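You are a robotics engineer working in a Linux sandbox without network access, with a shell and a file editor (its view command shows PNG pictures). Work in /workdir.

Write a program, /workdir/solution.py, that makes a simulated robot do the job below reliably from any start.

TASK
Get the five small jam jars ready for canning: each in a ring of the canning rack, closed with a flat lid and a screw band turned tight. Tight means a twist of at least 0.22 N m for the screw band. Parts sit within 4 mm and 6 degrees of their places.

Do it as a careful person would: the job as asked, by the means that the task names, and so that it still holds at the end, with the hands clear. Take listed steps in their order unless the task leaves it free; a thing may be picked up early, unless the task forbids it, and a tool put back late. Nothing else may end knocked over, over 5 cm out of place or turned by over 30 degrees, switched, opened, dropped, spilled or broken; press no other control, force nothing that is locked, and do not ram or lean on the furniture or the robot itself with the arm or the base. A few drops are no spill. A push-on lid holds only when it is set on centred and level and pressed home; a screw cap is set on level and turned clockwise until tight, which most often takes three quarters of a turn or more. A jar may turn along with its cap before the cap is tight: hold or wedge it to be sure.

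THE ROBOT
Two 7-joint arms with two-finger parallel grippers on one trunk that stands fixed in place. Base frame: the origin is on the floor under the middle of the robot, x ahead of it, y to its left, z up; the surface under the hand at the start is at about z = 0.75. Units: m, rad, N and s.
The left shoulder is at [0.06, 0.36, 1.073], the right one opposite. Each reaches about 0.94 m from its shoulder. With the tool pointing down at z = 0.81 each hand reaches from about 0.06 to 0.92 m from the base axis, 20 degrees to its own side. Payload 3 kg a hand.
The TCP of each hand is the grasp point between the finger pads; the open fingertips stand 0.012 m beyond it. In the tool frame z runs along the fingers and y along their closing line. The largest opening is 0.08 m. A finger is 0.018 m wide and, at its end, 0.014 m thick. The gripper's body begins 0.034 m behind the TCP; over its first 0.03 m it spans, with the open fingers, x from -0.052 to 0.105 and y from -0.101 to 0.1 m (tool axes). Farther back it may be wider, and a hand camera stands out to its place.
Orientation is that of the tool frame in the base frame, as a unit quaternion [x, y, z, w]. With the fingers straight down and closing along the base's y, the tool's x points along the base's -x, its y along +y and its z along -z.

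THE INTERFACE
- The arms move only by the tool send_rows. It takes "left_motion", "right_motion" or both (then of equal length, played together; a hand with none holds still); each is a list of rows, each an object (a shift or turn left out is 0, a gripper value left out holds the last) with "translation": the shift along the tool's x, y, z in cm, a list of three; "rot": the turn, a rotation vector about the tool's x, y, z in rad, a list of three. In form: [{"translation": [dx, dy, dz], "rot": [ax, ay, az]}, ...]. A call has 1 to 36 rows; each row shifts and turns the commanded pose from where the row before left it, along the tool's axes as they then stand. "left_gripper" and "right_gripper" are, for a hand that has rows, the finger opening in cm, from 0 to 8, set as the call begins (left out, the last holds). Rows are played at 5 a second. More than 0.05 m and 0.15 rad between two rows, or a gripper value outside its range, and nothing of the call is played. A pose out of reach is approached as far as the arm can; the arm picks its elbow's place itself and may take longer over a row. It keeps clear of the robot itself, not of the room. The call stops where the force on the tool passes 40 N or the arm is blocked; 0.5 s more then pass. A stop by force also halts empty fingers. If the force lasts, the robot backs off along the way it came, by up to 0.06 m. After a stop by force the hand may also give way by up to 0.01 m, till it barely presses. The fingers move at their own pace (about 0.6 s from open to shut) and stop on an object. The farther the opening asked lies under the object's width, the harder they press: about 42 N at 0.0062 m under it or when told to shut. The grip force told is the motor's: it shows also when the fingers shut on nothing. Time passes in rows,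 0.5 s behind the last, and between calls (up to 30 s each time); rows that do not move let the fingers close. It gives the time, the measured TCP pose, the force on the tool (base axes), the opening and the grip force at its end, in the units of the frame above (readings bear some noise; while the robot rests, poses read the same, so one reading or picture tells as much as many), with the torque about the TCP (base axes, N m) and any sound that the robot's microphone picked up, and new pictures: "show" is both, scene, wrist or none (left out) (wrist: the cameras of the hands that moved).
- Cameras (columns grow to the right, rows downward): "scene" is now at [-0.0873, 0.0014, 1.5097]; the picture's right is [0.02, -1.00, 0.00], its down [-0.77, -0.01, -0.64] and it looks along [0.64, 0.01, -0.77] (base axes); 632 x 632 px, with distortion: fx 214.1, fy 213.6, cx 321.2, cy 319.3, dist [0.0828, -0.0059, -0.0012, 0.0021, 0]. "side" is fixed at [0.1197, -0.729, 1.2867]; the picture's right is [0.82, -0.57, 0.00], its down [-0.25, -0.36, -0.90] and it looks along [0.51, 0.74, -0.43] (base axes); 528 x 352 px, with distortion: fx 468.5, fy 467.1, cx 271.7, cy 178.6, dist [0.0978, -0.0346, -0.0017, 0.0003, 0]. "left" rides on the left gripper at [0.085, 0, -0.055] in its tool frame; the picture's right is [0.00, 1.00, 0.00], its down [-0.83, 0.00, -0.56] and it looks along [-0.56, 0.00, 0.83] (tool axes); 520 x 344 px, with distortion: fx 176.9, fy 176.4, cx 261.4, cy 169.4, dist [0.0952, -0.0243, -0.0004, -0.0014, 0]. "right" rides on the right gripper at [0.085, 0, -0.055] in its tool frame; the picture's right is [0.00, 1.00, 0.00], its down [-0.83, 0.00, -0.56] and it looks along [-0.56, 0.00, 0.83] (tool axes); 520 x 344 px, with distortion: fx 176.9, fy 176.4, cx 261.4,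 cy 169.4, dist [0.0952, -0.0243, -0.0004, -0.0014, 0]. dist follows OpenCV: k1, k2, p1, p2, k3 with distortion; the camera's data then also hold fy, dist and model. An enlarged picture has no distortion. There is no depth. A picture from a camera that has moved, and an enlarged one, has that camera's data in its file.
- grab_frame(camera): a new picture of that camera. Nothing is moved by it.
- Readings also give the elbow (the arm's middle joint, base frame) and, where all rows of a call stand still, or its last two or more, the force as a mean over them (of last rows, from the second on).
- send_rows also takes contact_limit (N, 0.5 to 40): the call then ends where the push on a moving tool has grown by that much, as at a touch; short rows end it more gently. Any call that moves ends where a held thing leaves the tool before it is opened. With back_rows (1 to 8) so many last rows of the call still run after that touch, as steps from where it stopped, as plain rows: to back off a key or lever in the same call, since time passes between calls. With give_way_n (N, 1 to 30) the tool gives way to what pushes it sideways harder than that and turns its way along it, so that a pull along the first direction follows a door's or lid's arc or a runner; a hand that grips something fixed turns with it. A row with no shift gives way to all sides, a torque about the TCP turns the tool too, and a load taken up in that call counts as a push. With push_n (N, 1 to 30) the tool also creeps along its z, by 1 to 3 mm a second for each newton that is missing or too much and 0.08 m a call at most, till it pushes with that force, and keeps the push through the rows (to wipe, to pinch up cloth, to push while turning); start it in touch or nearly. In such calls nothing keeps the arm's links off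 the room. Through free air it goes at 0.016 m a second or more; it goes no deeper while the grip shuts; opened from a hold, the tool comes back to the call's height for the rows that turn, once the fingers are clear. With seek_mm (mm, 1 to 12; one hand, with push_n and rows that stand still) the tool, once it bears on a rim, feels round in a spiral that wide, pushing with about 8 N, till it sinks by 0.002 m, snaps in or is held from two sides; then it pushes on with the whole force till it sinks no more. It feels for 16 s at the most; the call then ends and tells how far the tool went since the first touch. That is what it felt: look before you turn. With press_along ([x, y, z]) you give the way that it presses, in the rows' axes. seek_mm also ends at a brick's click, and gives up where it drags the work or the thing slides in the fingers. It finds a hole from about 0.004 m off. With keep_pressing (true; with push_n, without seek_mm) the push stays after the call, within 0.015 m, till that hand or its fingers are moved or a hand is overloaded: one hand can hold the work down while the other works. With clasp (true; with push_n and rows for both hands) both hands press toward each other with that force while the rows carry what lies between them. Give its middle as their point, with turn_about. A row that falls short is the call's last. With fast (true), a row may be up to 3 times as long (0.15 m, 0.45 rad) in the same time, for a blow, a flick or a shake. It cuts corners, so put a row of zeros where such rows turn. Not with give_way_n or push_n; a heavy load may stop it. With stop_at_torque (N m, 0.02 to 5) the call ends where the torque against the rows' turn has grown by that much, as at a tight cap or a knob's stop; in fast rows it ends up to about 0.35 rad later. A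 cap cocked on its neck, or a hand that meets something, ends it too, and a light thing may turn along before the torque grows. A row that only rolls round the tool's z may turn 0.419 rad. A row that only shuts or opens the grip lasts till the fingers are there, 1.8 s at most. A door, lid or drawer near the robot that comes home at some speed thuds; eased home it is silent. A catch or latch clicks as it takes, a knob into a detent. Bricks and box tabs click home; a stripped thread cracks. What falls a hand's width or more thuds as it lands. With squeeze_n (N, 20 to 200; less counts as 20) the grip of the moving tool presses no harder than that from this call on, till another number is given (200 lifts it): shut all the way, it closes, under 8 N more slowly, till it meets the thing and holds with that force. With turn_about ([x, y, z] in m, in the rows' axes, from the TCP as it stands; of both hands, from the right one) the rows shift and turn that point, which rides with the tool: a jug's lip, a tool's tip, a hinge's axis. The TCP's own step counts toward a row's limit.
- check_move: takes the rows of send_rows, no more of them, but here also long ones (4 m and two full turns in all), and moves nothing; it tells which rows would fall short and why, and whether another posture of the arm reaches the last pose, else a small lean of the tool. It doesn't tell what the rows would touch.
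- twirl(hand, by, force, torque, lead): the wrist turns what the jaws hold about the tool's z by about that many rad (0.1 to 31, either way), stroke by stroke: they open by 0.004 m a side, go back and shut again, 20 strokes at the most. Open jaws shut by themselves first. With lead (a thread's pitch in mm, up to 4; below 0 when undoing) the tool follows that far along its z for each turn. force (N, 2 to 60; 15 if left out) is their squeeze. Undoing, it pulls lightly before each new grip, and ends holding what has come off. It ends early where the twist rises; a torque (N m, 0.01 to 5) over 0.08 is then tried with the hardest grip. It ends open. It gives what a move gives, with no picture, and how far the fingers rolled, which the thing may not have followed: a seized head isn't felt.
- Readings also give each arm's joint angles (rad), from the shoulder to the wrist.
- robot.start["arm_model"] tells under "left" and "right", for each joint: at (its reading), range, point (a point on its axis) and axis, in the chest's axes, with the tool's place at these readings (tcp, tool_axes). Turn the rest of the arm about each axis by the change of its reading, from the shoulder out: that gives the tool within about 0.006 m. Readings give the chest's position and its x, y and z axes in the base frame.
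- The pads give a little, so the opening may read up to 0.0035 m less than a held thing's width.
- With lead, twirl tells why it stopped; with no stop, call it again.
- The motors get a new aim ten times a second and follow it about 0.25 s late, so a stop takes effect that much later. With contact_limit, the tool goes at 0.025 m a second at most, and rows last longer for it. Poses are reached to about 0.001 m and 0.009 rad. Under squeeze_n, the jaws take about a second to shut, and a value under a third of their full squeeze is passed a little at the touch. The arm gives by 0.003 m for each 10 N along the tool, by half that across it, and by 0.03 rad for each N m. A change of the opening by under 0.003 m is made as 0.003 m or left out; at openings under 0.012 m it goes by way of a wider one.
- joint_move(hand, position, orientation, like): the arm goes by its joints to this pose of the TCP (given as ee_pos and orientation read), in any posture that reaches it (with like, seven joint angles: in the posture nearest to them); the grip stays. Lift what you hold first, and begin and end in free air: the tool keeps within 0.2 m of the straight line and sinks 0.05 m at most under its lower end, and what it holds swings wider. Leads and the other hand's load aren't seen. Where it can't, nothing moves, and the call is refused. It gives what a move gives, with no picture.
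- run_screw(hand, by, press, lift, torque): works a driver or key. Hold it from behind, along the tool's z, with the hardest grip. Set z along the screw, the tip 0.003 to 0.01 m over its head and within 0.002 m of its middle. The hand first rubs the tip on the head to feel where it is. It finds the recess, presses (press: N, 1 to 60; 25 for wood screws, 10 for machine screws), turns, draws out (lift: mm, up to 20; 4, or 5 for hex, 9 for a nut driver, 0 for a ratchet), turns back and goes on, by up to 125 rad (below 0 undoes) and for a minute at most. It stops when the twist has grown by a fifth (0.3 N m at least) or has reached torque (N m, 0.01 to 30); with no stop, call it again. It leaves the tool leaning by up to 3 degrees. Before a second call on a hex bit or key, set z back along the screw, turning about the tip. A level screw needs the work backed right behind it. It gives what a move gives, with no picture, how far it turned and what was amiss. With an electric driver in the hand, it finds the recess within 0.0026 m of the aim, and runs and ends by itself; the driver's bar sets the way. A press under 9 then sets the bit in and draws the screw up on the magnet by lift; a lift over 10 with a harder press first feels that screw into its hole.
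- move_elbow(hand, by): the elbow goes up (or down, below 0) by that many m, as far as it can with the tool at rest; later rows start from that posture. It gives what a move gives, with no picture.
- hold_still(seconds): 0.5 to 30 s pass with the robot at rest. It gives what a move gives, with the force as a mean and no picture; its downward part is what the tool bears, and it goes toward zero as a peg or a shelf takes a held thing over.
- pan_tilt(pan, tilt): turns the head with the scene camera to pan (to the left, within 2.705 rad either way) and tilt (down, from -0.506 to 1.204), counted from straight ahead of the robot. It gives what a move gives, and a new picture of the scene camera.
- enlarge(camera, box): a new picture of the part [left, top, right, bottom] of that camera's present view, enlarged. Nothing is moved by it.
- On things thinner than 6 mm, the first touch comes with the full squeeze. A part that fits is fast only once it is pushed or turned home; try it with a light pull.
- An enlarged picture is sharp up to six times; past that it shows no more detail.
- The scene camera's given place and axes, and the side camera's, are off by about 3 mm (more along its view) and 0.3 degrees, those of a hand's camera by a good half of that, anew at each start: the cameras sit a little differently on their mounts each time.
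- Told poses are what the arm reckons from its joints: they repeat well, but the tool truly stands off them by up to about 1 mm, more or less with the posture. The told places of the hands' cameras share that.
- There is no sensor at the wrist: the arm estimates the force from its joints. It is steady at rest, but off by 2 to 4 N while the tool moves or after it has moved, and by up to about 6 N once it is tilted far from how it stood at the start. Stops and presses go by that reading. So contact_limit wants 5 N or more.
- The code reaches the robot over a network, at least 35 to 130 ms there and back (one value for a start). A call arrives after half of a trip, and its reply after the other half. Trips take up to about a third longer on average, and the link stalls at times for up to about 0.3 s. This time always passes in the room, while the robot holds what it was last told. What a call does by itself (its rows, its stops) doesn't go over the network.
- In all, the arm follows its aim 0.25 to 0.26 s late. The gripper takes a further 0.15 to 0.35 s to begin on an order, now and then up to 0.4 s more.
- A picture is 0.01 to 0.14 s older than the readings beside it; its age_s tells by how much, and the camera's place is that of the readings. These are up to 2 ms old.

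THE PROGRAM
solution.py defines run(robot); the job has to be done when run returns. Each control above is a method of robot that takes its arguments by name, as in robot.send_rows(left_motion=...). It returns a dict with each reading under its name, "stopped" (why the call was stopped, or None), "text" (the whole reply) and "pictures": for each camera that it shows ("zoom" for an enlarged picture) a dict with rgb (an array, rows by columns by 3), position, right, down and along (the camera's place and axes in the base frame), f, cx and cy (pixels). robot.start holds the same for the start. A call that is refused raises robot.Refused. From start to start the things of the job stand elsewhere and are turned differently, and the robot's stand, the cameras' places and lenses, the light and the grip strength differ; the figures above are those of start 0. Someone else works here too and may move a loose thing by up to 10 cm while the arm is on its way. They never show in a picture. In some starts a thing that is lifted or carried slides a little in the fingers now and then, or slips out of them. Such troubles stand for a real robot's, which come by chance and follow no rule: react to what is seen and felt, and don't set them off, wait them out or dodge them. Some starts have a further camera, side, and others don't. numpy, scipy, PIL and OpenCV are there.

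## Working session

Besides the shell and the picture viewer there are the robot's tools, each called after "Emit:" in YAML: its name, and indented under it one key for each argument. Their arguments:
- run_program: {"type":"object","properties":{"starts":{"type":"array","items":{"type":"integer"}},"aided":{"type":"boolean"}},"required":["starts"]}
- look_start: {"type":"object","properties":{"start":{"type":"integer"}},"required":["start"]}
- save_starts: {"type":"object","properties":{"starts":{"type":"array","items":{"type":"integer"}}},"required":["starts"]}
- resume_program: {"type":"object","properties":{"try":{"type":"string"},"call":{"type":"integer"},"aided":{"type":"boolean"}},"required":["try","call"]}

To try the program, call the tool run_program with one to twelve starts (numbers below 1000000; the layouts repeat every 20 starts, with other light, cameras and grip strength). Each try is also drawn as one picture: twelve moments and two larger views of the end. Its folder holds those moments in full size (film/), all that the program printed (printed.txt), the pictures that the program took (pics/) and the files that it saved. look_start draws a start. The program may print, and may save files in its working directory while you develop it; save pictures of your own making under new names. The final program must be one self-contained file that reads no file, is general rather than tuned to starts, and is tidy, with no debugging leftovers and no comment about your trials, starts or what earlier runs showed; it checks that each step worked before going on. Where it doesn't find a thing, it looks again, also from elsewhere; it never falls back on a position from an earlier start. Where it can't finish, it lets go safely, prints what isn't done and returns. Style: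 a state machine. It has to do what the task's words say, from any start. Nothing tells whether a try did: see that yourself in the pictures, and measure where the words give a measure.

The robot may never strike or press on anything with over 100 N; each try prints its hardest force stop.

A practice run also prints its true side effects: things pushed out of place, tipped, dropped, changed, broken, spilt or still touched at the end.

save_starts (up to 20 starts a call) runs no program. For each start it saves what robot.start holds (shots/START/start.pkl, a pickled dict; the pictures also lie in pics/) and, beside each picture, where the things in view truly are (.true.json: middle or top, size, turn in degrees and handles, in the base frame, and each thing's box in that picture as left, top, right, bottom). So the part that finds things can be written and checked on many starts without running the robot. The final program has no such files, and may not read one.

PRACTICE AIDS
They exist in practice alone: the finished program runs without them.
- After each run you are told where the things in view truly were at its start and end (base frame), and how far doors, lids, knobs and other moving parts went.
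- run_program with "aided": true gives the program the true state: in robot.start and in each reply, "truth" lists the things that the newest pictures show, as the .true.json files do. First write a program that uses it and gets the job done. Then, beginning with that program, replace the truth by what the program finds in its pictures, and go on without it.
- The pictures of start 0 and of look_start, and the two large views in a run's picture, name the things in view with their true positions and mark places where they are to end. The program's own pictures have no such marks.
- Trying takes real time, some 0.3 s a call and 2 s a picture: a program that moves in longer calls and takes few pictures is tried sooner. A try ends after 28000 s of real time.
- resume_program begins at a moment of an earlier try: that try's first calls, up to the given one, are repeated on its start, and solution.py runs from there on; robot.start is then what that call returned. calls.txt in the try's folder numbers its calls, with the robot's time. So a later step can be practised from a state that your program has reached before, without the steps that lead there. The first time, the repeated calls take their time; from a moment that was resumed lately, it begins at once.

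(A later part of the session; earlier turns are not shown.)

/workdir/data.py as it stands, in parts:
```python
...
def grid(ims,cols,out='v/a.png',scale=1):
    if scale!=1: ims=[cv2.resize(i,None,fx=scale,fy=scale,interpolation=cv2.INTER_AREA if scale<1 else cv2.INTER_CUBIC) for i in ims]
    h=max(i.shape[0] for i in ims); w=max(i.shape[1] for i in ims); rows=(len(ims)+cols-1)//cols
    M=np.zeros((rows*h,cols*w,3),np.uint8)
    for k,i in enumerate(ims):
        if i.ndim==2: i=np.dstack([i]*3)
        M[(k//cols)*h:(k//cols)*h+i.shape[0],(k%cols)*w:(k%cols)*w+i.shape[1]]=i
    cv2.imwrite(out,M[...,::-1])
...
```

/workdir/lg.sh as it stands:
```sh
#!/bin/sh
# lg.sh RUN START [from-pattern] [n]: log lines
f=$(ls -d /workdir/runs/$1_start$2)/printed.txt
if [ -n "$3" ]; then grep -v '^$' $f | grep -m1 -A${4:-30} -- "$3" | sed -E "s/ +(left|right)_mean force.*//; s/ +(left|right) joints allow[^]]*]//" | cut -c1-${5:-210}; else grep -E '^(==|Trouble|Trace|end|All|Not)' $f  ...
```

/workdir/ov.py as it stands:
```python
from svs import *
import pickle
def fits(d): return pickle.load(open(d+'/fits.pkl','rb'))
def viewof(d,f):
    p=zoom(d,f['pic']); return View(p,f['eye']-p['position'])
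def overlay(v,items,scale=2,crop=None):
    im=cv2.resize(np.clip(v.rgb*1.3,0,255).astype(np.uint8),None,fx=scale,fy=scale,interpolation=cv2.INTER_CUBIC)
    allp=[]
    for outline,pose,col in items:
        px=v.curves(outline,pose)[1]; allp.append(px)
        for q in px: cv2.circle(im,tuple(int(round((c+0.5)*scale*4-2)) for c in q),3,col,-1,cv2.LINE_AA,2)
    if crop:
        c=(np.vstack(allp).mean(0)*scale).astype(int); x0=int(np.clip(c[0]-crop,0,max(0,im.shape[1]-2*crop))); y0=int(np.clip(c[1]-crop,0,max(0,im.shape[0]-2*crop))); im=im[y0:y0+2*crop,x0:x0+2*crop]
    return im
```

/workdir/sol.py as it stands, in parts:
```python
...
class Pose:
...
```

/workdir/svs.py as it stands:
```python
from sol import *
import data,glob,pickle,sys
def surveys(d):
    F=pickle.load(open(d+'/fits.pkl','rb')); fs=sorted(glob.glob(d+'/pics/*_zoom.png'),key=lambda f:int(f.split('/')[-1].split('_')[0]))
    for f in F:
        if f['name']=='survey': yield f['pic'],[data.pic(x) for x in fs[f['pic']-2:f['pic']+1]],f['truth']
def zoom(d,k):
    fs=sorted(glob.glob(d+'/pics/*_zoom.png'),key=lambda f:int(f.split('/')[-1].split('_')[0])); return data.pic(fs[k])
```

```bash
cd /workdir && cat > pk.py <<'E'
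# pk.py RUN_START:PIC[:name] ... -> v/a.png with the best fit of each outline drawn
from ov import *
import functools
F=functools.cache(fits); ims=[]; scale=float(sys.argv[1]); cols=int(sys.argv[2])
for a in sys.argv[3:]:
    r,k=a.split(':')[:2]; d='runs/'+r.replace('_','_start'); k=int(k)
    try: fs=[f for f in F(d) if f['pic']==k and 'res' in f]
    except Exception: fs=[]
    if fs: 
        v=viewof(d,fs[0]); top=max(f['res'][2] for f in fs)
        ims.append(overlay(v,[(globals()[f['name']],Pose(*f['res']),(0,255,0)) for f in fs if f['res'][2]==top or a.endswith(':all')],scale))
    else: ims.append(cv2.resize(zoom(d,k)['rgb'],None,fx=scale,fy=scale))
data.grid(ims,cols)
E
grep -B3 -m2 "the rack is not" runs/018_start106/printed.txt | cut -c1-150; grep -B3 -m1 "the rack is not" runs/018_start113/printed.txt | cut -c1-150; grep -B3 -m1 "the rack is not" runs/018_start102/printed.txt | cut -c1-150; grep -h "rack_plate" runs/018_start1{02,04,06,13}/printed.txt | awk '{print $4,$8}' | head -60 | tr '\n' ' '; grep -m1 -B2 -A12 "racked5" runs/018_start112/printed.txt | cut -c1-120
```

```text
    #467 t964 joint_move right p[320.3,-579.6,1000.] q-0.1 
    #468 t968 l n16 gripper=8.0 p[711.2,-35.3,1011.6] F[-0.5, -0.3, -1.0] w80.0 q-0.8,-0.3 
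  fit pic75 rack_plate q0.31 p[708.1,-36.5,762.] tilt0.0 err [0.1,-0.5,-0.] tt0
Trouble: the rack is not where it was
--
    #522 t1066 joint_move right p[319.5,-580.1,1000.2] q-0.1 
    #523 t1070 l n16 gripper=8.0 p[711.2,-37.,1011.4] F[-0.8, 1.3, -0.4] w80.0 q-0.8,-0.3 
  fit pic83 rack_plate q0.30 p[708.,-36.6,761.4] tilt0.0 err [0.,-0.6,-0.6] tt0
Trouble: the rack is not where it was
    #640 t1278 joint_move right p[319.6,-580.,999.6] q-0.1 
    #641 t1282 l n18 gripper=8.0 p[718.7,193.9,1010.9] F[1.5, -2.6, -0.5] w80.0 q-1.0,-0.4 
  fit pic100 rack_plate q0.33 p[718.6,195.1,761.5] tilt0.0 err [1.6,0.1,-0.5] tt0
Trouble: the rack is not where it was
    #776 t1708 joint_move left p[319.8,580.2,1000.2] q-0.1 
    #777 t1711 r n14 gripper=8.0 p[710.4,87.4,1011.2] F[0.0, -1.2, -0.3] w80.0 q-0.4,-0.1 
  fit pic134 rack_plate q0.32 p[703.7,79.5,762.9] tilt0.0 err [-1.3,-1.5,0.9] tt0
Trouble: the rack is not where it was
q0.53 [-0.5,0.9,-0.2] q0.38 [-1.5,-1.4,0.8] q0.39 [-1.2,-1.,0.8] q0.48 [-0.2,0.9,0.] q0.41 [-0.4,0.6,-0.1] q0.32 [-1.3,-1.5,0.9] q0.33 [-1.3,-1.3,0.9] q0.42 [1.4,-0.1,0.] q0.40 [1.4,0.,0.2] q0.49 [0.2,-0.,1.2] q0.35 [1.1,0.1,-0.3] q0.36 [1.3,0.1,-0.] q0.32 [1.2,-0.2,-0.] q0.33 [1.4,0.1,0.3] q0.34 [1.6,-0.1,-0.] q0.33 [1.3,0.,-0.2] q0.32 [1.4,-0.,0.3] q0.34 [1.3,0.,-0.1] q0.36 [1.4,-0.2,0.2] q0.34 [1.5,-0.,-0.2] q0.34 [1.4,0.2,0.4] q0.35 [1.3,-0.3,0.1] q0.34 [1.5,-0.1,0.5] q0.33 [1.3,0.2,0.2] q0.34 [1.4,-0.,0.1] q0.33 [1.6,-0.1,0.1] q0.33 [1.6,0.1,0.2] q0.32 [1.5,-0.3,0.1] q0.33 [1.3,-0.1,0.1] q0.33 [1.1,0.1,0.1] q0.34 [1.6,-0.2,0.1] q0.34 [1.6,0.1,-0.] q0.34 [1.7,0.,0.2] q0.35 [1.5,-0.,0.3] q0.35 [1.6,0.1,0.4] q0.33 [1.6,-0.1,0.] q0.31 [1.4,-0.1,-0.2] q0.45 [-0.5,0.7,0.9] q0.41 [0.,-0.2,-0.2] q0.42 [-0.3,0.5,0.9] q0.31 [0.1,-0.5,-0.] q0.30 [0.,-0.6,-0.6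] q0.29 [-0.1,-0.4,-0.8] q0.28 [-0.1,-0.5,-0.6] q0.29 [0.2,-0.7,-0.5] q0.31 [-0.,-0.8,-0.4] q0.28 [-0.1,-0.6,-0.6] q0.42 [1.6,-0.3,-0.6] q0.40 [1.4,0.1,-0.7] q0.39 [1.3,-0.,-0.6] q0.34 [1.4,-0.3,-0.7] q0.33 [1.6,0.1,-0.5] q0.31 [1.8,0.1,-0.5] q0.32 [1.3,-0.1,-0.4] q0.33 [1.2,-0.2,-0.4]     #654 t1224 r n4  p[701.3,39.1,939.7] F[-1.5, 1.0, -2.3] w67.7 q-0.6,-0.4 
    #655 t1228 joint_move right p[319.8,-579.9,1000.5] q-0.1 
  survey pic97 rack[762.3,-7.5] q0.28 racked5
== inspect #658 t1228
    #659 t1237 joint_move left p[767.8,-9.9,1009.9] q0.2 
    #660 t1238 l n1 gripper=8.0 p[768.1,-12.2,1008.9] F[-1.6, 1.0, 0.3] w79.9 q0.2,0.1 
  fit pic98 closed_top q0.52 p[832.,-1.7,769.6] tilt1.0 err [-3.1,0.5,3.6] tt0
  fit pic98 closed_top q0.48 p[781.7,67.7,768.] tilt1.3 err [-1.4,-0.6,2.] tt0
  fit pic98 closed_top q0.11 p[701.9,35.4,778.8] tilt3.9 err [-2.2,-0.4,12.6] tt0
  fit pic98 closed_top q0.38 p[699.3,-45.9,769.8] tilt2.5 err [-0.7,2.7,3.7] tt0
  fit pic98 closed_top q0.50 p[783.3,-71.,769.7] tilt1.6 err [-2.6,3.3,3.7] tt0
== fetch_jar #661 t1238
  plan closed jar right tilt0 roll-27 cost0.37 stretch0.668
    #662 t1246 joint_move left p[319.4,579.3,1000.6] q-0.1 
    #663 t1250 joint_move right p[702.1,35.4,939.5] q0.0 
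```

```bash
cd /workdir && python3 pk.py 1 3 018_112:98:all 018_106:75 018_113:100 018_102:134 018_106:83 018_112:110:all
```

```text
(no output)
```

View /workdir/v/a.png

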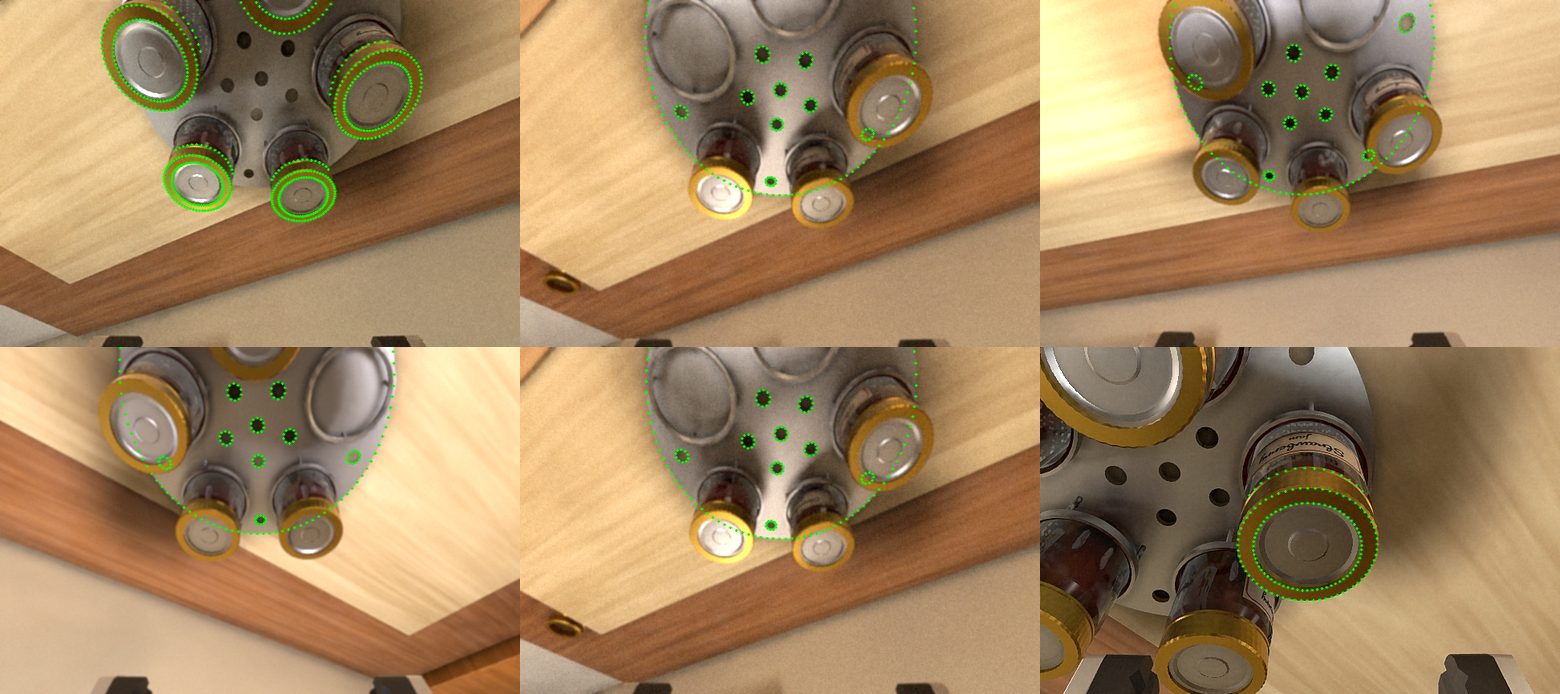

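```bash
cd /workdir && grep -B22 -m1 "fingers met" runs/018_start102/printed.txt | grep -v "closed_top q0.[0-3]" | cut -c1-200; echo;  grep -B12 -m1 "fingers met" runs/018_start115/printed.txt | grep -v "closed_top q0.[0-3]" | cut -c1-200; grep -B6 -m1 "closed jar is not where" runs/018_start102/printed.txt | cut -c1-200 | head -3; grep -A9 "== rack #242" runs/018_start102/printed.txt | cut -c1-160
```

```text
== inspect #579 t1190
    #580 t1199 joint_move left p[710.6,80.,1012.9] q-0.2 
    #581 t1200 l n1 gripper=8.0 p[710.4,80.2,1011.9] F[0.0, 0.5, -1.4] w79.4 q-0.2,-0.1 
  fit pic89 closed_top q0.54 p[776.2,81.6,768.2] tilt0.3 err [-1.9,1.3,2.2] tt0
  fit pic89 closed_top q0.51 p[723.7,151.7,769.9] tilt1.8 err [-2.1,-0.3,3.9] tt0
  fit pic89 closed_top q0.49 p[643.9,41.1,768.1] tilt0.7 err [-0.3,1.8,2.] tt0
  fit pic89 closed_top q0.53 p[723.8,15.7,770.7] tilt1.4 err [-3.2,3.3,4.7] tt0
== fetch_jar #582 t1200
  plan open jar left tilt0 roll48 cost0.32 stretch0.626
    #583 t1205 l n13 gripper=7.4 p[740.1,568.2,889.7] F[-0.5, -0.4, -0.3] w73.4 q-0.4,-0.1 
  fit pic90 jar_mouth q0.18 p[717.9,565.5,751.4] tilt6.2 err [-24.3,2.6,11.1] tt90
  fit pic90 lidded_top q0.18 p[719.7,559.4,752.] tilt3.1 err [-25.7,-2.5,12.] tt90
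  fit pic90 jar_mouth q0.18 p[701.4,561.4,757.9] tilt17.0 err [-32.9,-0.2,16.3] tt90
  fit pic90 jar_side q0.62 p[739.1,522.9,777.6] tilt89.3 err [-1.6,-0.4,1.1] tt90
  plan open jar left tilt60 roll-71 cost1.98 stretch0.663
    #585 t1219 l n22 gripper=7.4 p[739.5,619.2,861.2] F[-1.0, 0.6, 0.6] w73.4 q0.1,-2.4 
    #586 t1220 l n3 gripper=7.4 p[741.1,595.6,816.8] F[-1.7, 1.2, -1.4] w73.4 q0.1,-2.4 
    #587 t1223 l n11 contact_limit=7.0 p[744.7,577.1,784.8] F[-1.2, 1.3, -1.3] w73.4 q0.1,-2.4 stopped in row 11 (left hand): TOUCH, as far along as the tool got stopped in row 11 (left hand)=the forc
    #588 t1225 l n3 contact_limit=7.0 p[744.8,575.6,783.2] F[-0.7, 0.4, -1.4] w73.4 q0.1,-2.4 stopped in row 3 (left hand): TOUCH, as far along as the tool got stopped in row 3 (left hand)=the force o
    #589 t1226 l n3 contact_limit=7.0 p[745.4,575.1,783.4] F[-0.8, -2.1, 0.4] w73.4 q0.1,-2.4 stopped in row 3 (left hand): TOUCH, as far along as the tool got stopped in row 3 (left hand)=the force o
Trouble: the fingers met something at the open jar

  plan open jar left tilt0 roll49 cost0.32 stretch0.633
    #550 t1078 l n13 gripper=7.4 p[749.8,553.4,889.7] F[1.2, -0.6, 1.0] w73.6 q-0.4,-0.1 
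  fit pic85 jar_mouth q0.17 p[749.2,546.1,746.5] tilt7.4 err [-12.5,-15.1,6.2] tt90
  fit pic85 lidded_top q0.22 p[731.1,543.1,747.9] tilt5.6 err [-22.3,-19.3,7.7] tt90
  fit pic85 jar_mouth q0.19 p[730.6,533.,753.1] tilt12.0 err [-22.1,-22.6,12.3] tt90
  fit pic85 jar_side q0.58 p[760.7,526.6,777.9] tilt90.3 err [0.8,1.5,0.6] tt90
  plan open jar left tilt60 roll-58 cost2.04 stretch0.682
    #552 t1092 l n20 gripper=7.4 p[754.,624.2,859.4] F[-0.3, 0.3, 0.3] w73.6 q0.1,-2.1 
    #553 t1093 l n3 gripper=7.4 p[755.3,599.,817.2] F[-0.1, 0.6, 0.8] w73.6 q0.1,-2.1 
    #554 t1096 l n11 contact_limit=7.0 p[756.9,581.5,785.2] F[0.5, 0.4, 0.5] w73.6 q0.1,-2.1 stopped in row 10 (left hand): TOUCH, as far along as the tool got stopped in row 10 (left hand)=the force 
    #555 t1098 l n3 contact_limit=7.0 p[757.7,580.4,784.9] F[-1.0, -0.5, 1.5] w73.6 q0.1,-2.1 stopped in row 3 (left hand): TOUCH, as far along as the tool got stopped in row 3 (left hand)=the force o
Trouble: the fingers met something at the open jar
  fit pic36 jar_mouth q0.39 p[400.6,-54.6,780.6] tilt4.6 err [-11.8,-9.1,30.5] tt0
  fit pic36 lidded_top q0.22 p[396.,-83.1,791.5] tilt13.6 err [-15.2,-26.4,40.5] tt0
  fit pic36 jar_mouth q0.23 p[379.8,-51.,794.3] tilt17.5 err [-23.8,-11.3,42.6] tt0
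== rack #242 t431
  plan closed jar right tilt0 roll-44 cost0.34 stretch0.676
    #243 t436 l n20  p[319.3,580.8,1000.2] F[-1.6, -0.8, 0.4] w80.0 q0.0,-0.7 
    #244 t437 joint_move left p[320.1,579.8,1000.4] q-0.1 
    #245 t441 r n15 gripper=8.0 p[708.2,87.3,1011.6] F[-0.5, -1.5, -0.2] w80.0 q-0.6,-0.2 
  fit pic35 rack_plate q0.38 p[703.5,79.6,762.8] tilt0.0 err [-1.5,-1.4,0.8] tt0
  plan closed jar right tilt0 roll-44 cost0.34 stretch0.674
  plan closed jar right tilt0 roll-47 cost0.20 stretch0.383
    #247 t444 r n9 gripper=6.8 p[409.6,-47.4,897.] F[0.4, -0.5, 0.6] w68.0 q-0.7,-0.0 
  fit pic36 closed_top q0.34 p[406.1,-50.1,753.9] tilt1.7 err [-2.8,-2.,3.9] tt0
```

```bash
cd /workdir && python3 pk.py 1 3 018_102:90 018_115:85 018_102:36 018_106:20:all 018_113:11 018_113:12;  grep -B8 -m1 "jar is not where it stood" runs/018_start106/printed.txt | cut -c1-200;  ./lg.sh 018 113 '== take_lid' 92 170 | grep -v "closed_top q0.[0-3]"  | cut -c1-170| grep -E "^(==|Trouble|  survey|  fit|  plan|  inhand)|TOUCH"
```

```text
    #135 t287 joint_move right p[410.5,-49.8,940.] q0.1 
    #136 t289 r n3 gripper=8.0 p[409.5,-49.8,873.4] F[-1.0, 0.4, -0.7] w80.0 q0.1,0.0 
  fit pic23 jar_mouth q0.07 p[390.1,-73.1,749.6] tilt0.0 err [53.1,-18.1,-0.4] tt0
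  fit pic23 lidded_top q0.10 p[419.6,-31.1,748.6] tilt9.5 err [88.4,22.2,-1.9] tt0
  fit pic23 closed_top q0.08 p[420.5,-31.7,750.9] tilt0.0 err [-191.5,294.3,51.9] tt0
  fit pic23 jar_mouth q0.07 p[393.,-69.4,749.9] tilt4.5 err [54.2,-16.7,-0.2] tt0
  fit pic23 lidded_top q0.10 p[419.6,-31.1,748.6] tilt9.5 err [88.4,22.2,-1.9] tt0
  fit pic23 closed_top q0.10 p[423.1,-29.,749.4] tilt1.6 err [-190.4,295.8,50.4] tt0
Trouble: the jar is not where it stood
== take_lid #28 t66
  plan lid left tilt0 roll12 cost0.29 stretch0.474
  fit pic7 lid_top q0.47 p[560.5,104.2,775.9] tilt2.2 err [1.5,-0.7,-3.1] tt0
  plan lid left tilt0 roll2 cost0.26 stretch0.481
== hand_over #37 t82
    #39 t86 l n10 contact_limit=6.0 p[429.8,79.9,762.5] F[1.1, -1.0, 0.4] w46.4 q0.0,-0.7 stopped in row 9 (left hand): TOUCH, as far along as the tool got stopped in row
== take_lid #41 t89
  plan lid right tilt0 roll-45 cost6.85 stretch0.498
  fit pic8 lid_top q0.55 p[430.1,81.,750.6] tilt0.2 err [0.1,0.,0.6] tt0
  plan lid right tilt0 roll-45 cost2.35 stretch0.499
== put_lid #50 t105
  fit pic9 lid_top q0.55 p[409.4,-48.9,874.6] tilt0.5 err [0.4,0.1,0.6] tt0
  inhand lid p[-0.1,-0.1,11.8] was[-0.7,0.,12.7] tilt[ 0.  -0.1  0. ]
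  fit pic9 jar_neck q0.87 p[410.6,-48.6,750.] tilt0.0 err [0.6,-0.6,0.] tt0
== check_lid #55 t112
  fit pic10 lid_top q0.63 p[409.,-57.8,824.2] tilt8.7 err [0.1,-0.5,0.1] tt9
  fit pic10 jar_neck q0.43 p[410.8,-49.2,750.] tilt0.0 err [0.8,-1.2,0.] tt0
Trouble: the lid sits askew
  plan lid right tilt0 roll-46 cost0.20 stretch0.402
== put_lid #61 t119
  fit pic11 lid_top q0.26 p[411.6,-46.9,875.9] tilt9.1 err [0.7,0.8,-1.1] tt10
Trouble: the lid has moved in the fingers
== recover #63 t121
    #65 t125 r n36 contact_limit=7.0 p[409.,-55.7,839.2] F[0.1, 1.5, 1.9] w45.6 q-0.3,0.1 stopped in row 7 (right hand): TOUCH, as far along as the tool got stopped in ro
    #66 t126 r n35 contact_limit=7.0 p[408.9,-55.2,839.1] F[0.6, 0.9, 0.7] w45.6 q-0.3,0.1 stopped in row 3 (right hand): TOUCH, as far along as the tool got stopped in r
== survey #68 t128
  survey pic14 rack[718.1,195.5] q0.37 racked0 L:(41,-5 q40) O:(58,50 q46) (77,37 q59) (68,38 q55) (77,45 q60) B:(75,0 q43) (77,-9 q41) (66,-1 q49) (67,-10 q59) (71,-28 q
== inspect #73 t133
== fetch_jar #76 t144
  fit pic16 lidded_top q0.59 p[405.3,-55.3,751.7] tilt4.1 err [-6.2,-2.3,1.6] tt0
== check_lid #80 t151
  fit pic17 lid_top q0.60 p[410.,-53.7,823.7] tilt4.1 err [0.1,-0.7,0.7] tt4
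  fit pic17 jar_neck q0.74 p[413.6,-52.4,750.2] tilt0.0 err [-0.4,-0.4,0.2] tt0
Trouble: the lid sits askew
  plan lid right tilt0 roll-46 cost0.20 stretch0.393
== put_lid #89 t161
  fit pic18 lid_top q0.60 p[413.6,-51.8,875.2] tilt3.0 err [0.6,0.3,0.2] tt3
  inhand lid p[-0.5,0.2,9.6] was[-0.4,0.,11.5] tilt[-0.3  3.5  0.1]
  fit pic18 jar_neck q0.31 p[420.6,-46.2,750.] tilt0.0 err [1.6,1.8,-51.] tt4
Trouble: the jar is not where it stood
```

View /workdir/v/a.png

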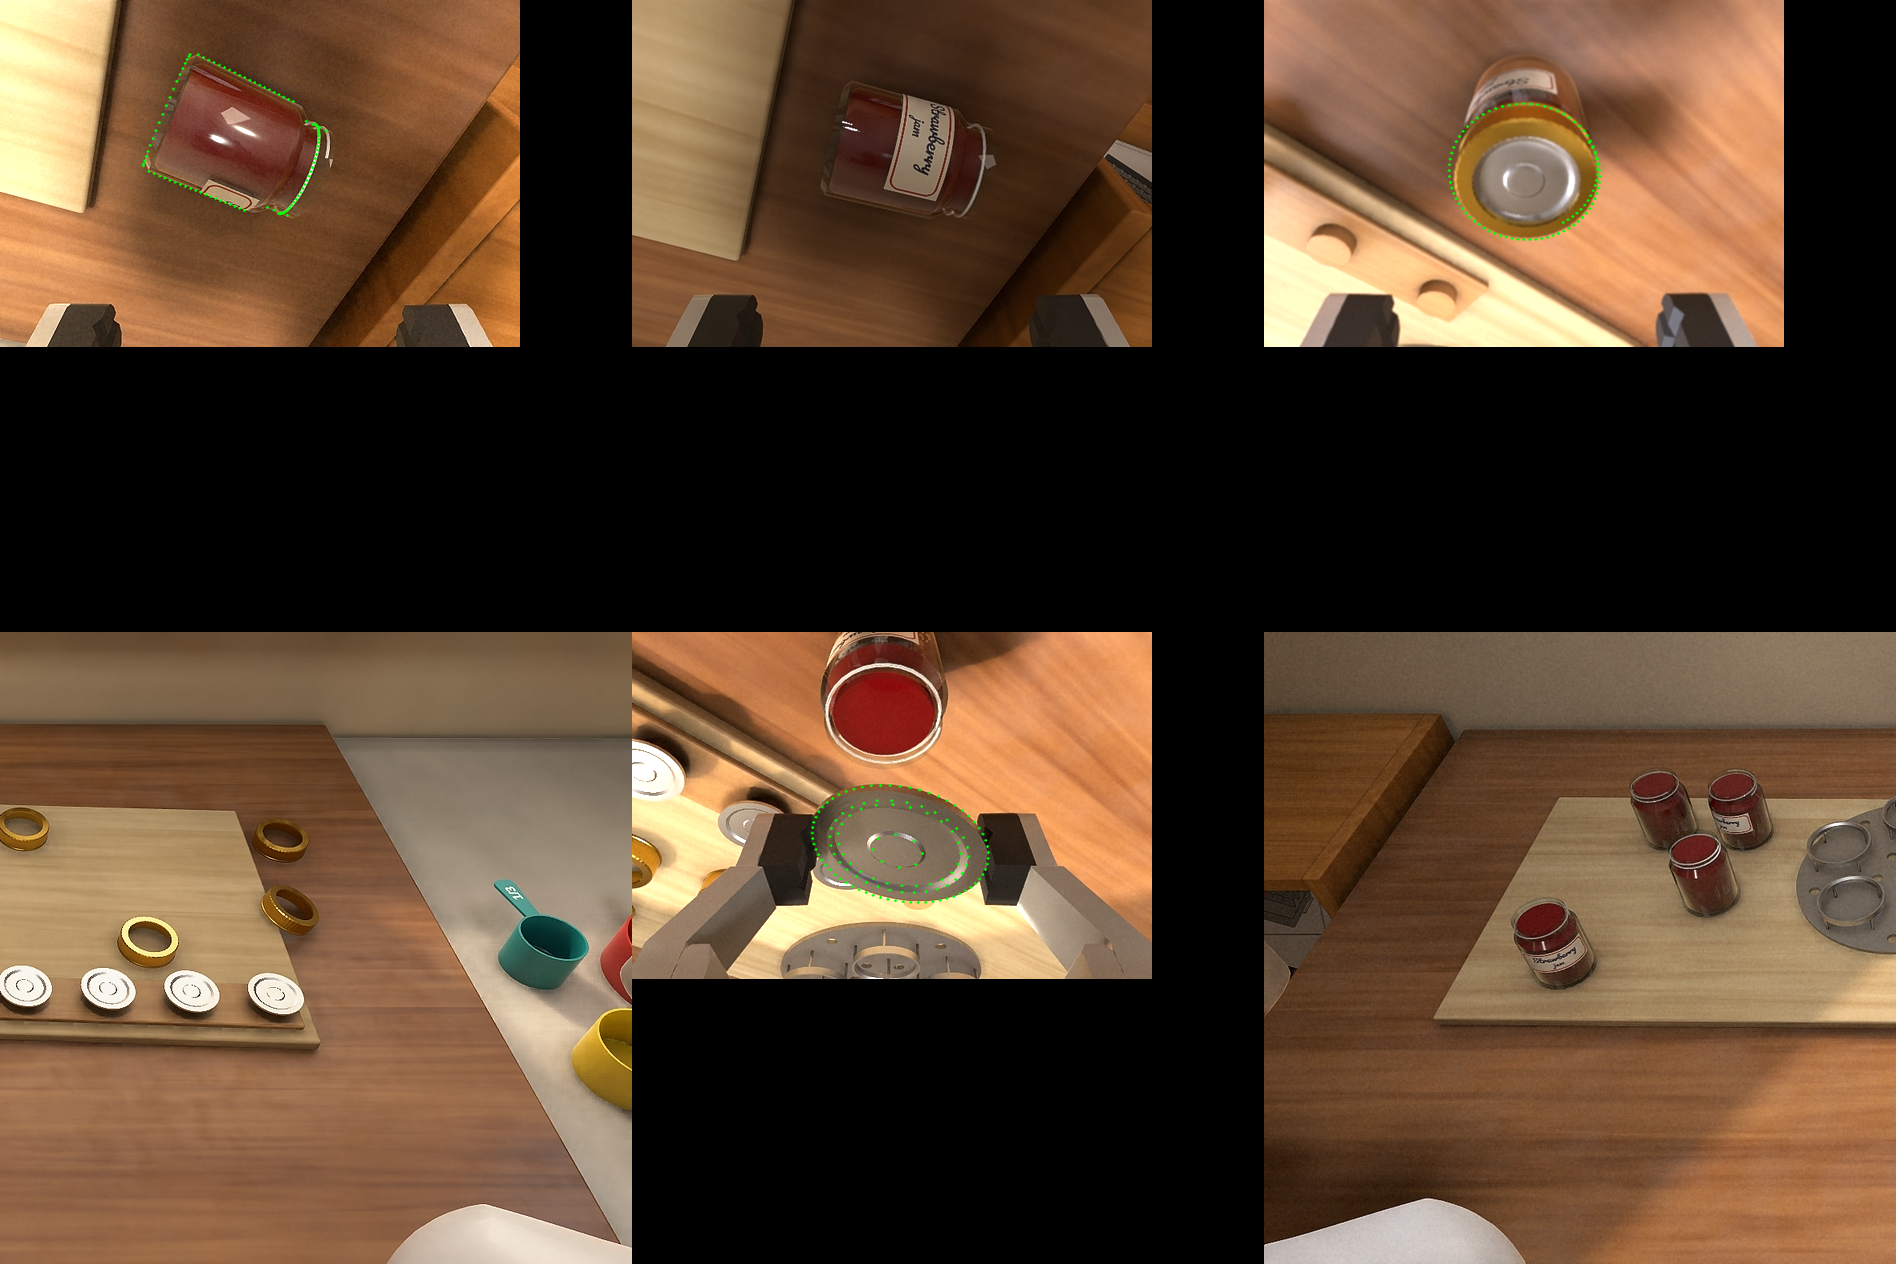

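```bash
cd /workdir && for s in 100 102 106 109 113 115; do echo $s; grep -A5 -E "plan open jar .* tilt(60|65|70|-90|-110)" runs/018_start$s/printed.txt | grep -E "plan|contact_limit" | cut -c1-118 | head -14; done; ./lg.sh 018 112 '== take_band #5[23]' 40 170 | cut -c1-170
```

```text
100
  plan open jar left tilt65 roll-66 cost2.06 stretch0.669
    #5279 t9726 l n11 contact_limit=7.0 p[765.8,564.4,776.9] F[-3.1, -1.3, -0.3] w73.8 q0.1,-2.3 
102
  plan open jar left tilt-90 roll116 cost7.07 stretch0.468
    #452 t896 l n11 contact_limit=7.0 p[615.6,566.9,777.2] F[0.5, -1.6, 0.6] w73.4 q-0.3,0.4 
  plan open jar right tilt65 roll52 cost1.89 stretch0.379
    #474 t978 r n11 contact_limit=7.0 p[405.,-52.4,780.2] F[0.7, -1.5, 1.1] w74.5 q0.2,-2.7 
  plan open jar left tilt60 roll-71 cost1.98 stretch0.663
    #587 t1223 l n11 contact_limit=7.0 p[744.7,577.1,784.8] F[-1.2, 1.3, -1.3] w73.4 q0.1,-2.4 stopped in row 11 (left
    #588 t1225 l n3 contact_limit=7.0 p[744.8,575.6,783.2] F[-0.7, 0.4, -1.4] w73.4 q0.1,-2.4 stopped in row 3 (left h
    #589 t1226 l n3 contact_limit=7.0 p[745.4,575.1,783.4] F[-0.8, -2.1, 0.4] w73.4 q0.1,-2.4 stopped in row 3 (left h
  plan open jar left tilt60 roll-70 cost1.84 stretch0.680
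    #604 t1269 l n11 contact_limit=7.0 p[746.8,577.4,784.3] F[-0.2, -0.1, -0.3] w73.4 q0.1,-2.3 stopped in row 11 (lef
    #605 t1270 l n3 contact_limit=7.0 p[746.9,577.4,784.7] F[-1.7, -1.2, 1.5] w73.4 q0.1,-2.3 stopped in row 3 (left h
  plan open jar left tilt60 roll-71 cost2.13 stretch0.663
    #620 t1341 l n11 contact_limit=7.0 p[745.5,574.9,782.] F[-0.9, 0.5, -1.5] w73.4 q0.1,-2.4 stopped in row 11 (left 
    #621 t1342 l n3 contact_limit=7.0 p[745.5,574.4,782.2] F[-0.8, 0.4, -2.1] w73.4 q0.1,-2.4 stopped in row 2 (left h
106
  plan open jar left tilt60 roll79 cost1.66 stretch0.306
    #12 t49 l n11 contact_limit=7.0 p[435.6,144.6,777.2] F[0.5, -2.5, -0.4] w74.0 q2.1,-0.6 
109
  plan open jar left tilt60 roll47 cost1.58 stretch0.250
    #12 t30 l n11 contact_limit=7.0 p[430.6,353.4,778.5] F[0.3, -1.3, 0.9] w73.9 q2.1,-1.6 
113
  plan open jar left tilt65 roll41 cost1.67 stretch0.265
    #12 t28 l n11 contact_limit=7.0 p[445.5,389.9,775.9] F[0.8, -1.3, -0.4] w74.1 q-0.4,-2.3 
115
  plan open jar left tilt60 roll-58 cost2.04 stretch0.682
    #554 t1096 l n11 contact_limit=7.0 p[756.9,581.5,785.2] F[0.5, 0.4, 0.5] w73.6 q0.1,-2.1 stopped in row 10 (left h
    #555 t1098 l n3 contact_limit=7.0 p[757.7,580.4,784.9] F[-1.0, -0.5, 1.5] w73.6 q0.1,-2.1 stopped in row 3 (left h
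  plan open jar left tilt60 roll-59 cost1.89 stretch0.668
    #570 t1158 l n11 contact_limit=7.0 p[756.6,579.6,785.2] F[0.3, 0.3, 1.9] w73.6 q0.2,-2.2 stopped in row 11 (left h
    #571 t1160 l n3 contact_limit=7.0 p[757.2,579.4,784.7] F[0.1, -1.1, 3.1] w73.6 q0.2,-2.2 stopped in row 3 (left ha
  plan open jar left tilt60 roll-63 cost2.12 stretch0.666
    #586 t1225 l n11 contact_limit=7.0 p[757.3,579.3,783.2] F[-0.1, 0.1, 0.6] w73.6 q0.2,-2.3 stopped in row 11 (left 
    #587 t1227 l n3 contact_limit=7.0 p[757.7,575.6,780.8] F[0.5, -2.1, 2.8] w73.6 q0.2,-2.2 stopped in row 3 (left ha
    #588 t1228 l n1 contact_limit=7.0 p[757.5,576.6,781.] F[-0.2, -0.4, 2.8] w73.6 q0.2,-2.2 stopped in row 1 (left ha
  plan open jar left tilt65 roll-60 cost2.04 stretch0.648
    #634 t1360 l n11 contact_limit=7.0 p[757.5,576.6,777.8] F[-0.2, -0.1, 0.7] w73.6 q0.2,-2.2 
== take_band #532 t991
  plan band right tilt-16 roll-119 cost9.88 stretch0.706
    #533 t997 r n19 gripper=6.6 p[850.4,-454.4,834.8] F[-1.6, -0.8, 0.3] w66.7 q-0.3,1.1 
  fit pic79 band_top q0.19 p[844.6,-444.6,749.2] tilt1.4 err [-3.4,-2.5,-10.3] tt21
  fit pic79 band_top q0.21 p[843.8,-426.8,772.4] tilt15.8 err [-5.2,13.4,12.6] tt21
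  fit pic79 band_top q0.40 p[847.,-438.2,760.7] tilt19.6 err [-0.8,1.3,0.7] tt21
  plan band right tilt-16 roll-91 cost1.17 stretch0.683
    #535 t1001 r n10 gripper=6.6 p[837.4,-451.1,847.2] F[-2.1, 1.3, 1.1] w66.7 q-0.2,0.5 
  fit pic80 band_top q0.20 p[855.,-441.9,749.9] tilt5.6 err [6.3,-0.2,-9.6] tt21
  fit pic80 band_top q0.27 p[837.2,-430.2,771.4] tilt20.7 err [-12.6,9.9,11.4] tt21
  fit pic80 band_top q0.41 p[846.,-438.1,761.5] tilt19.6 err [-1.9,1.4,1.6] tt21
  plan band right tilt-16 roll-91 cost1.03 stretch0.680
    #537 t1004 r n3 gripper=6.6 p[841.5,-445.3,794.2] F[-1.8, 0.8, 2.1] w66.7 q-0.2,0.5 
    #538 t1006 r n1  p[842.6,-446.1,796.6] F[-0.5, 1.7, 1.3] w66.7 q-0.2,0.5 
    #539 t1008 r n6 contact_limit=7.0 p[845.6,-443.3,775.7] F[-1.6, 0.9, 1.2] w66.7 q-0.2,0.5 
    #540 t1010 r n1 gripper=0.0 p[845.7,-443.,776.] F[-0.9, 1.4, 1.3] w53.5 q-0.2,0.5 
    #541 t1011 r n3  p[845.8,-443.3,800.9] F[-2.5, 0.0, 0.5] w53.5 q-0.2,0.5 
== hand_over #541 t1011
    #542 t1018 r n29  p[429.5,-220.2,784.5] F[-1.3, 2.8, 0.8] w53.5 q0.3,-0.7 
    #543 t1020 r n10 contact_limit=6.0 p[428.8,-220.8,766.6] F[-2.0, 0.6, 1.9] w53.5 q0.2,-0.4 stopped in row 9 (right hand): TOUCH, as far along as the tool got stopped 
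    #544 t1022 r n1 gripper=6.6 p[429.,-220.6,766.8] F[-2.1, 0.6, 2.1] w66.3 q0.2,-0.4 
    #545 t1024 r n3  p[416.8,-214.2,814.8] F[-1.4, 1.8, -1.2] w66.3 q0.4,-0.9 
== take_band #545 t1024
  plan band right tilt0 roll-46 cost0.16 stretch0.324
    #546 t1027 r n13 gripper=6.6 p[424.7,-218.7,875.] F[-0.6, 1.7, 0.8] w66.3 q0.3,-2.6  right hand out of reach, approached as far as the arm can: row 10 (row 10: joint 
Trouble: the right hand did not get through: None
== recover #546 t1027
    #547 t1028 r n1 gripper=8.0 p[424.7,-218.9,875.1] F[-0.7, 1.5, 0.5] w79.9 q0.3,-2.6 
    #548 t1029 r n3  p[423.9,-219.5,880.] F[-0.7, 1.4, -1.1] w79.9 q0.3,-2.6  right hand out of reach, approached as far as the arm can: row 1 (row 1: joint 5, 6 at its r
== survey #548 t1029
    #549 t1030 r n4  p[422.4,-219.6,885.4] F[-0.7, 1.3, 0.1] w79.9 q0.3,-2.6  right hand out of reach, approached as far as the arm can: row 2 (row 2: joint 5, 6 at its r
Trouble: the right hand did not get through: None
== recover #549 t1030
    #550 t1031 r n1 gripper=8.0 p[422.6,-219.4,885.3] F[-0.8, 1.3, 0.0] w79.9 q0.3,-2.6 
    #551 t1032 r n3  p[421.,-220.6,889.9] F[-0.7, 2.1, 1.5] w79.9 q0.3,-2.6  right hand out of reach, approached as far as the arm can: row 1 (row 1: joint 5, 6 at its ri
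== survey #551 t1032
    #552 t1034 r n4  p[421.5,-220.5,893.6] F[0.4, 1.1, -0.2] w79.9 q0.3,-2.6  right hand out of reach, approached as far as the arm can: row 2 (row 2: joint 5, 6 at its r
Trouble: the right hand did not get through: None
== recover #552 t1034
    #553 t1034 r n1 gripper=8.0 p[421.5,-220.8,893.5] F[0.3, 1.2, -0.2] w79.9 q0.3,-2.6 
    #554 t1036 r n3  p[420.,-220.8,898.] F[-1.3, 1.9, 0.2] w79.9 q0.3,-2.6  right hand out of reach, approached as far as the arm can: row 1 (row 1: joint 5, 6 at its rig
```

```bash
cd /workdir && ls runs/018_start112 | head; sed -n '543,549p' runs/018_start112/calls.txt | cut -c1-420; grep -A3 "#546 " runs/018_start112/printed.txt | head -1 | cut -c90-600; grep -A26 "== survey #563" runs/018_start112/printed.txt | cut -c1-150 | grep -E "^(==|Tr)|joint_move|#56" | head -14; grep -B12 -A3 "Traceback" runs/018_start112/printed.txt | cut -c1-200 | head -16
```

```text
calls.txt
film
film.png
fits.pkl
pics
printed.txt
solution.py
543 1020.5 s send_rows
544 1022.2 s send_rows
545 1023.6 s send_rows
546 1026.7 s send_rows
547 1028.2 s send_rows
548 1029.2 s send_rows
549 1030.4 s send_rows
right hand out of reach, approached as far as the arm can: row 10 (row 10: joint 5, 6 at i right hand out of reach, approached as far as the arm can=row 10 (row 10: joint 5, 6 at its end (1 is at the shoulder); short by 0.002 m and 0.052 rad)
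== survey #563 t1045
    #564 t1047 r n2  p[413.2,-222.6,923.5] F[-0.5, 1.6, 0.5] w79.9 q0.6,-2.6  right hand out of reach, approached as far as the arm can: row 2 (row 2:
Trouble: the right hand did not get through: None
== recover #564 t1047
    #565 t1048 r n1 gripper=8.0 p[413.2,-222.6,923.4] F[-0.5, 1.8, 0.5] w79.9 q0.6,-2.6 
    #566 t1048 r n3  p[411.7,-223.3,927.2] F[-1.8, 0.1, 0.9] w79.9 q0.6,-2.6  right hand out of reach, approached as far as the arm can: row 1 (row 1:
== survey #566 t1048
    #567 t1050 r n2  p[411.4,-222.8,939.9] F[-3.5, 0.2, 2.1] w79.9 q0.9,-2.6 
    #568 t1055 joint_move right p[320.2,-579.9,999.6] q-0.1 
== inspect #571 t1055
    #572 t1063 joint_move left p[768.6,-11.7,1008.6] q0.2 
== fetch_jar #574 t1065
    #575 t1069 joint_move left p[319.4,580.1,999.9] q-0.1 
    #576 t1072 joint_move right p[408.4,-51.9,939.8] q0.1 
    #9234 t16650 r n3  p[405.4,-50.2,850.9] F[1.1, -1.2, -4.7] w53.8 q0.0,-0.1 
    #9235 t16655 r n16  p[702.1,39.5,873.7] F[0.8, -2.3, -2.6] w53.8 q-0.0,-0.2 
  fit pic1381 closed_top q0.59 p[702.1,40.,798.8] tilt0.2 err [-1.1,-0.1,-0.2] tt0
  inhand closed jar p[-0.2,0.4,74.9] was[0.2,0.,75.7] tilt[0. 0. 0.]
    #9237 t16657 r n1  p[702.5,39.1,866.5] F[0.2, -2.7, -2.5] w53.8 q-0.0,-0.2 
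    #9238 t16658 r n1  p[702.4,38.1,865.4] F[0.8, -2.9, -5.1] w53.8 q-0.0,-0.2 
    #9239 t16659 r n1  p[702.5,39.2,866.] F[0.4, 0.1, -3.4] w53.8 q-0.0,-0.2 
    #9240 t16662 r n9 contact_limit=7.0 p[702.7,38.6,842.1] F[-0.4, -2.1, -2.5] w53.8 q-0.0,-0.2 stopped in row 9 (right hand): TOUCH, as far along as the tool got stopped in row 9 (right hand)=the fo
    #9241 t16663 r n1 gripper=6.8 p[702.8,38.7,842.3] F[-0.3, -2.4, -0.2] w67.7 q-0.0,-0.2 
    #9242 t16664 r n1  p[703.1,38.5,880.4] F[-0.8, -1.6, -0.9] w67.7 q-0.0,-0.2 
== survey #9242 t16664
    #9243 t16666 r n4  p[702.9,38.4,941.4] F[0.1, -0.9, -2.2] w67.7 q-0.0,-0.2 
Traceback (most recent call last):
  File "solution.py", line 1541, in g
    try: return f(self)
                ~^^^^^^
```

```bash
cd /workdir && cat kin.py | head -70; grep -h "out of reach" runs/018*/printed.txt | cut -c1-250 | sed -E 's/ F\[[^]]*\]//' | awk 'NR<=3 || NR>16' | head
```

```text
import numpy as np
from scipy.spatial.transform import Rotation as Rot
def rodr(ax,a):
    K=np.array([[0,-ax[2],ax[1]],[ax[2],0,-ax[0]],[-ax[1],ax[0],0]])
    return np.eye(3)+np.sin(a)*K+(1-np.cos(a))*K@K
class Kin:
    def __init__(s,start,h):
        m=start['arm_model'][h]; c=np.array(start['chest position'])
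        s.q0=np.array(m['at']); s.lo,s.hi=np.array(m['range']).T
        s.pt=np.array(m['point'])+c; s.ax=np.array(m['axis']); s.ax/=np.linalg.norm(s.ax,axis=1)[:,None]
        s.tcp=np.array(m['tcp'])+c; s.R0=Rot.from_matrix(np.array(m['tool_axes']).T).as_matrix()
    def fk(s,q):
        R=np.eye(3);t=np.zeros(3);P=[];A=[]
        for i in range(7):
            p=R@s.pt[i]+t;a=R@s.ax[i];P.append(p);A.append(a)
            Q=rodr(a,q[i]-s.q0[i]);R=Q@R;t=Q@(t-p)+p
        return R@s.tcp+t,R@s.R0,np.array(P),np.array(A)
    def ik(s,p,R,q,n=100,ref=None):
        q=np.array(q,float)
        for k in range(n):
            x,Q,P,A=s.fk(q)
            e=np.r_[p-x,0.3*Rot.from_matrix(R@Q.T).as_rotvec()]
            J=np.vstack([np.cross(A,x-P).T,0.3*A.T])
            Ji=J.T@np.linalg.inv(J@J.T+1e-4*np.eye(6))
            dq=Ji@e
            if ref is not None and k<n-15: dq+=(np.eye(7)-Ji@J)@(0.2*(ref-q))
            dq*=min(1,0.3/(abs(dq).max()+1e-9))
            q=np.clip(q+dq,s.lo,s.hi)
        return q,np.linalg.norm(e)
    #546 t1027 r n13 gripper=6.6 p[424.7,-218.7,875.] w66.3 q0.3,-2.6  right hand out of reach, approached as far as the arm can: row 10 (row 10: joint 5, 6 at i right hand out of reach, approached as far as the arm can=row 10 (row 
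    #548 t1029 r n3  p[423.9,-219.5,880.] w79.9 q0.3,-2.6  right hand out of reach, approached as far as the arm can: row 1 (row 1: joint 5, 6 at its right hand out of reach, approached as far as the arm can=row 1 (row 1: joint 5, 
    #549 t1030 r n4  p[422.4,-219.6,885.4] w79.9 q0.3,-2.6  right hand out of reach, approached as far as the arm can: row 2 (row 2: joint 5, 6 at its right hand out of reach, approached as far as the arm can=row 2 (row 2: joint 5, 
```

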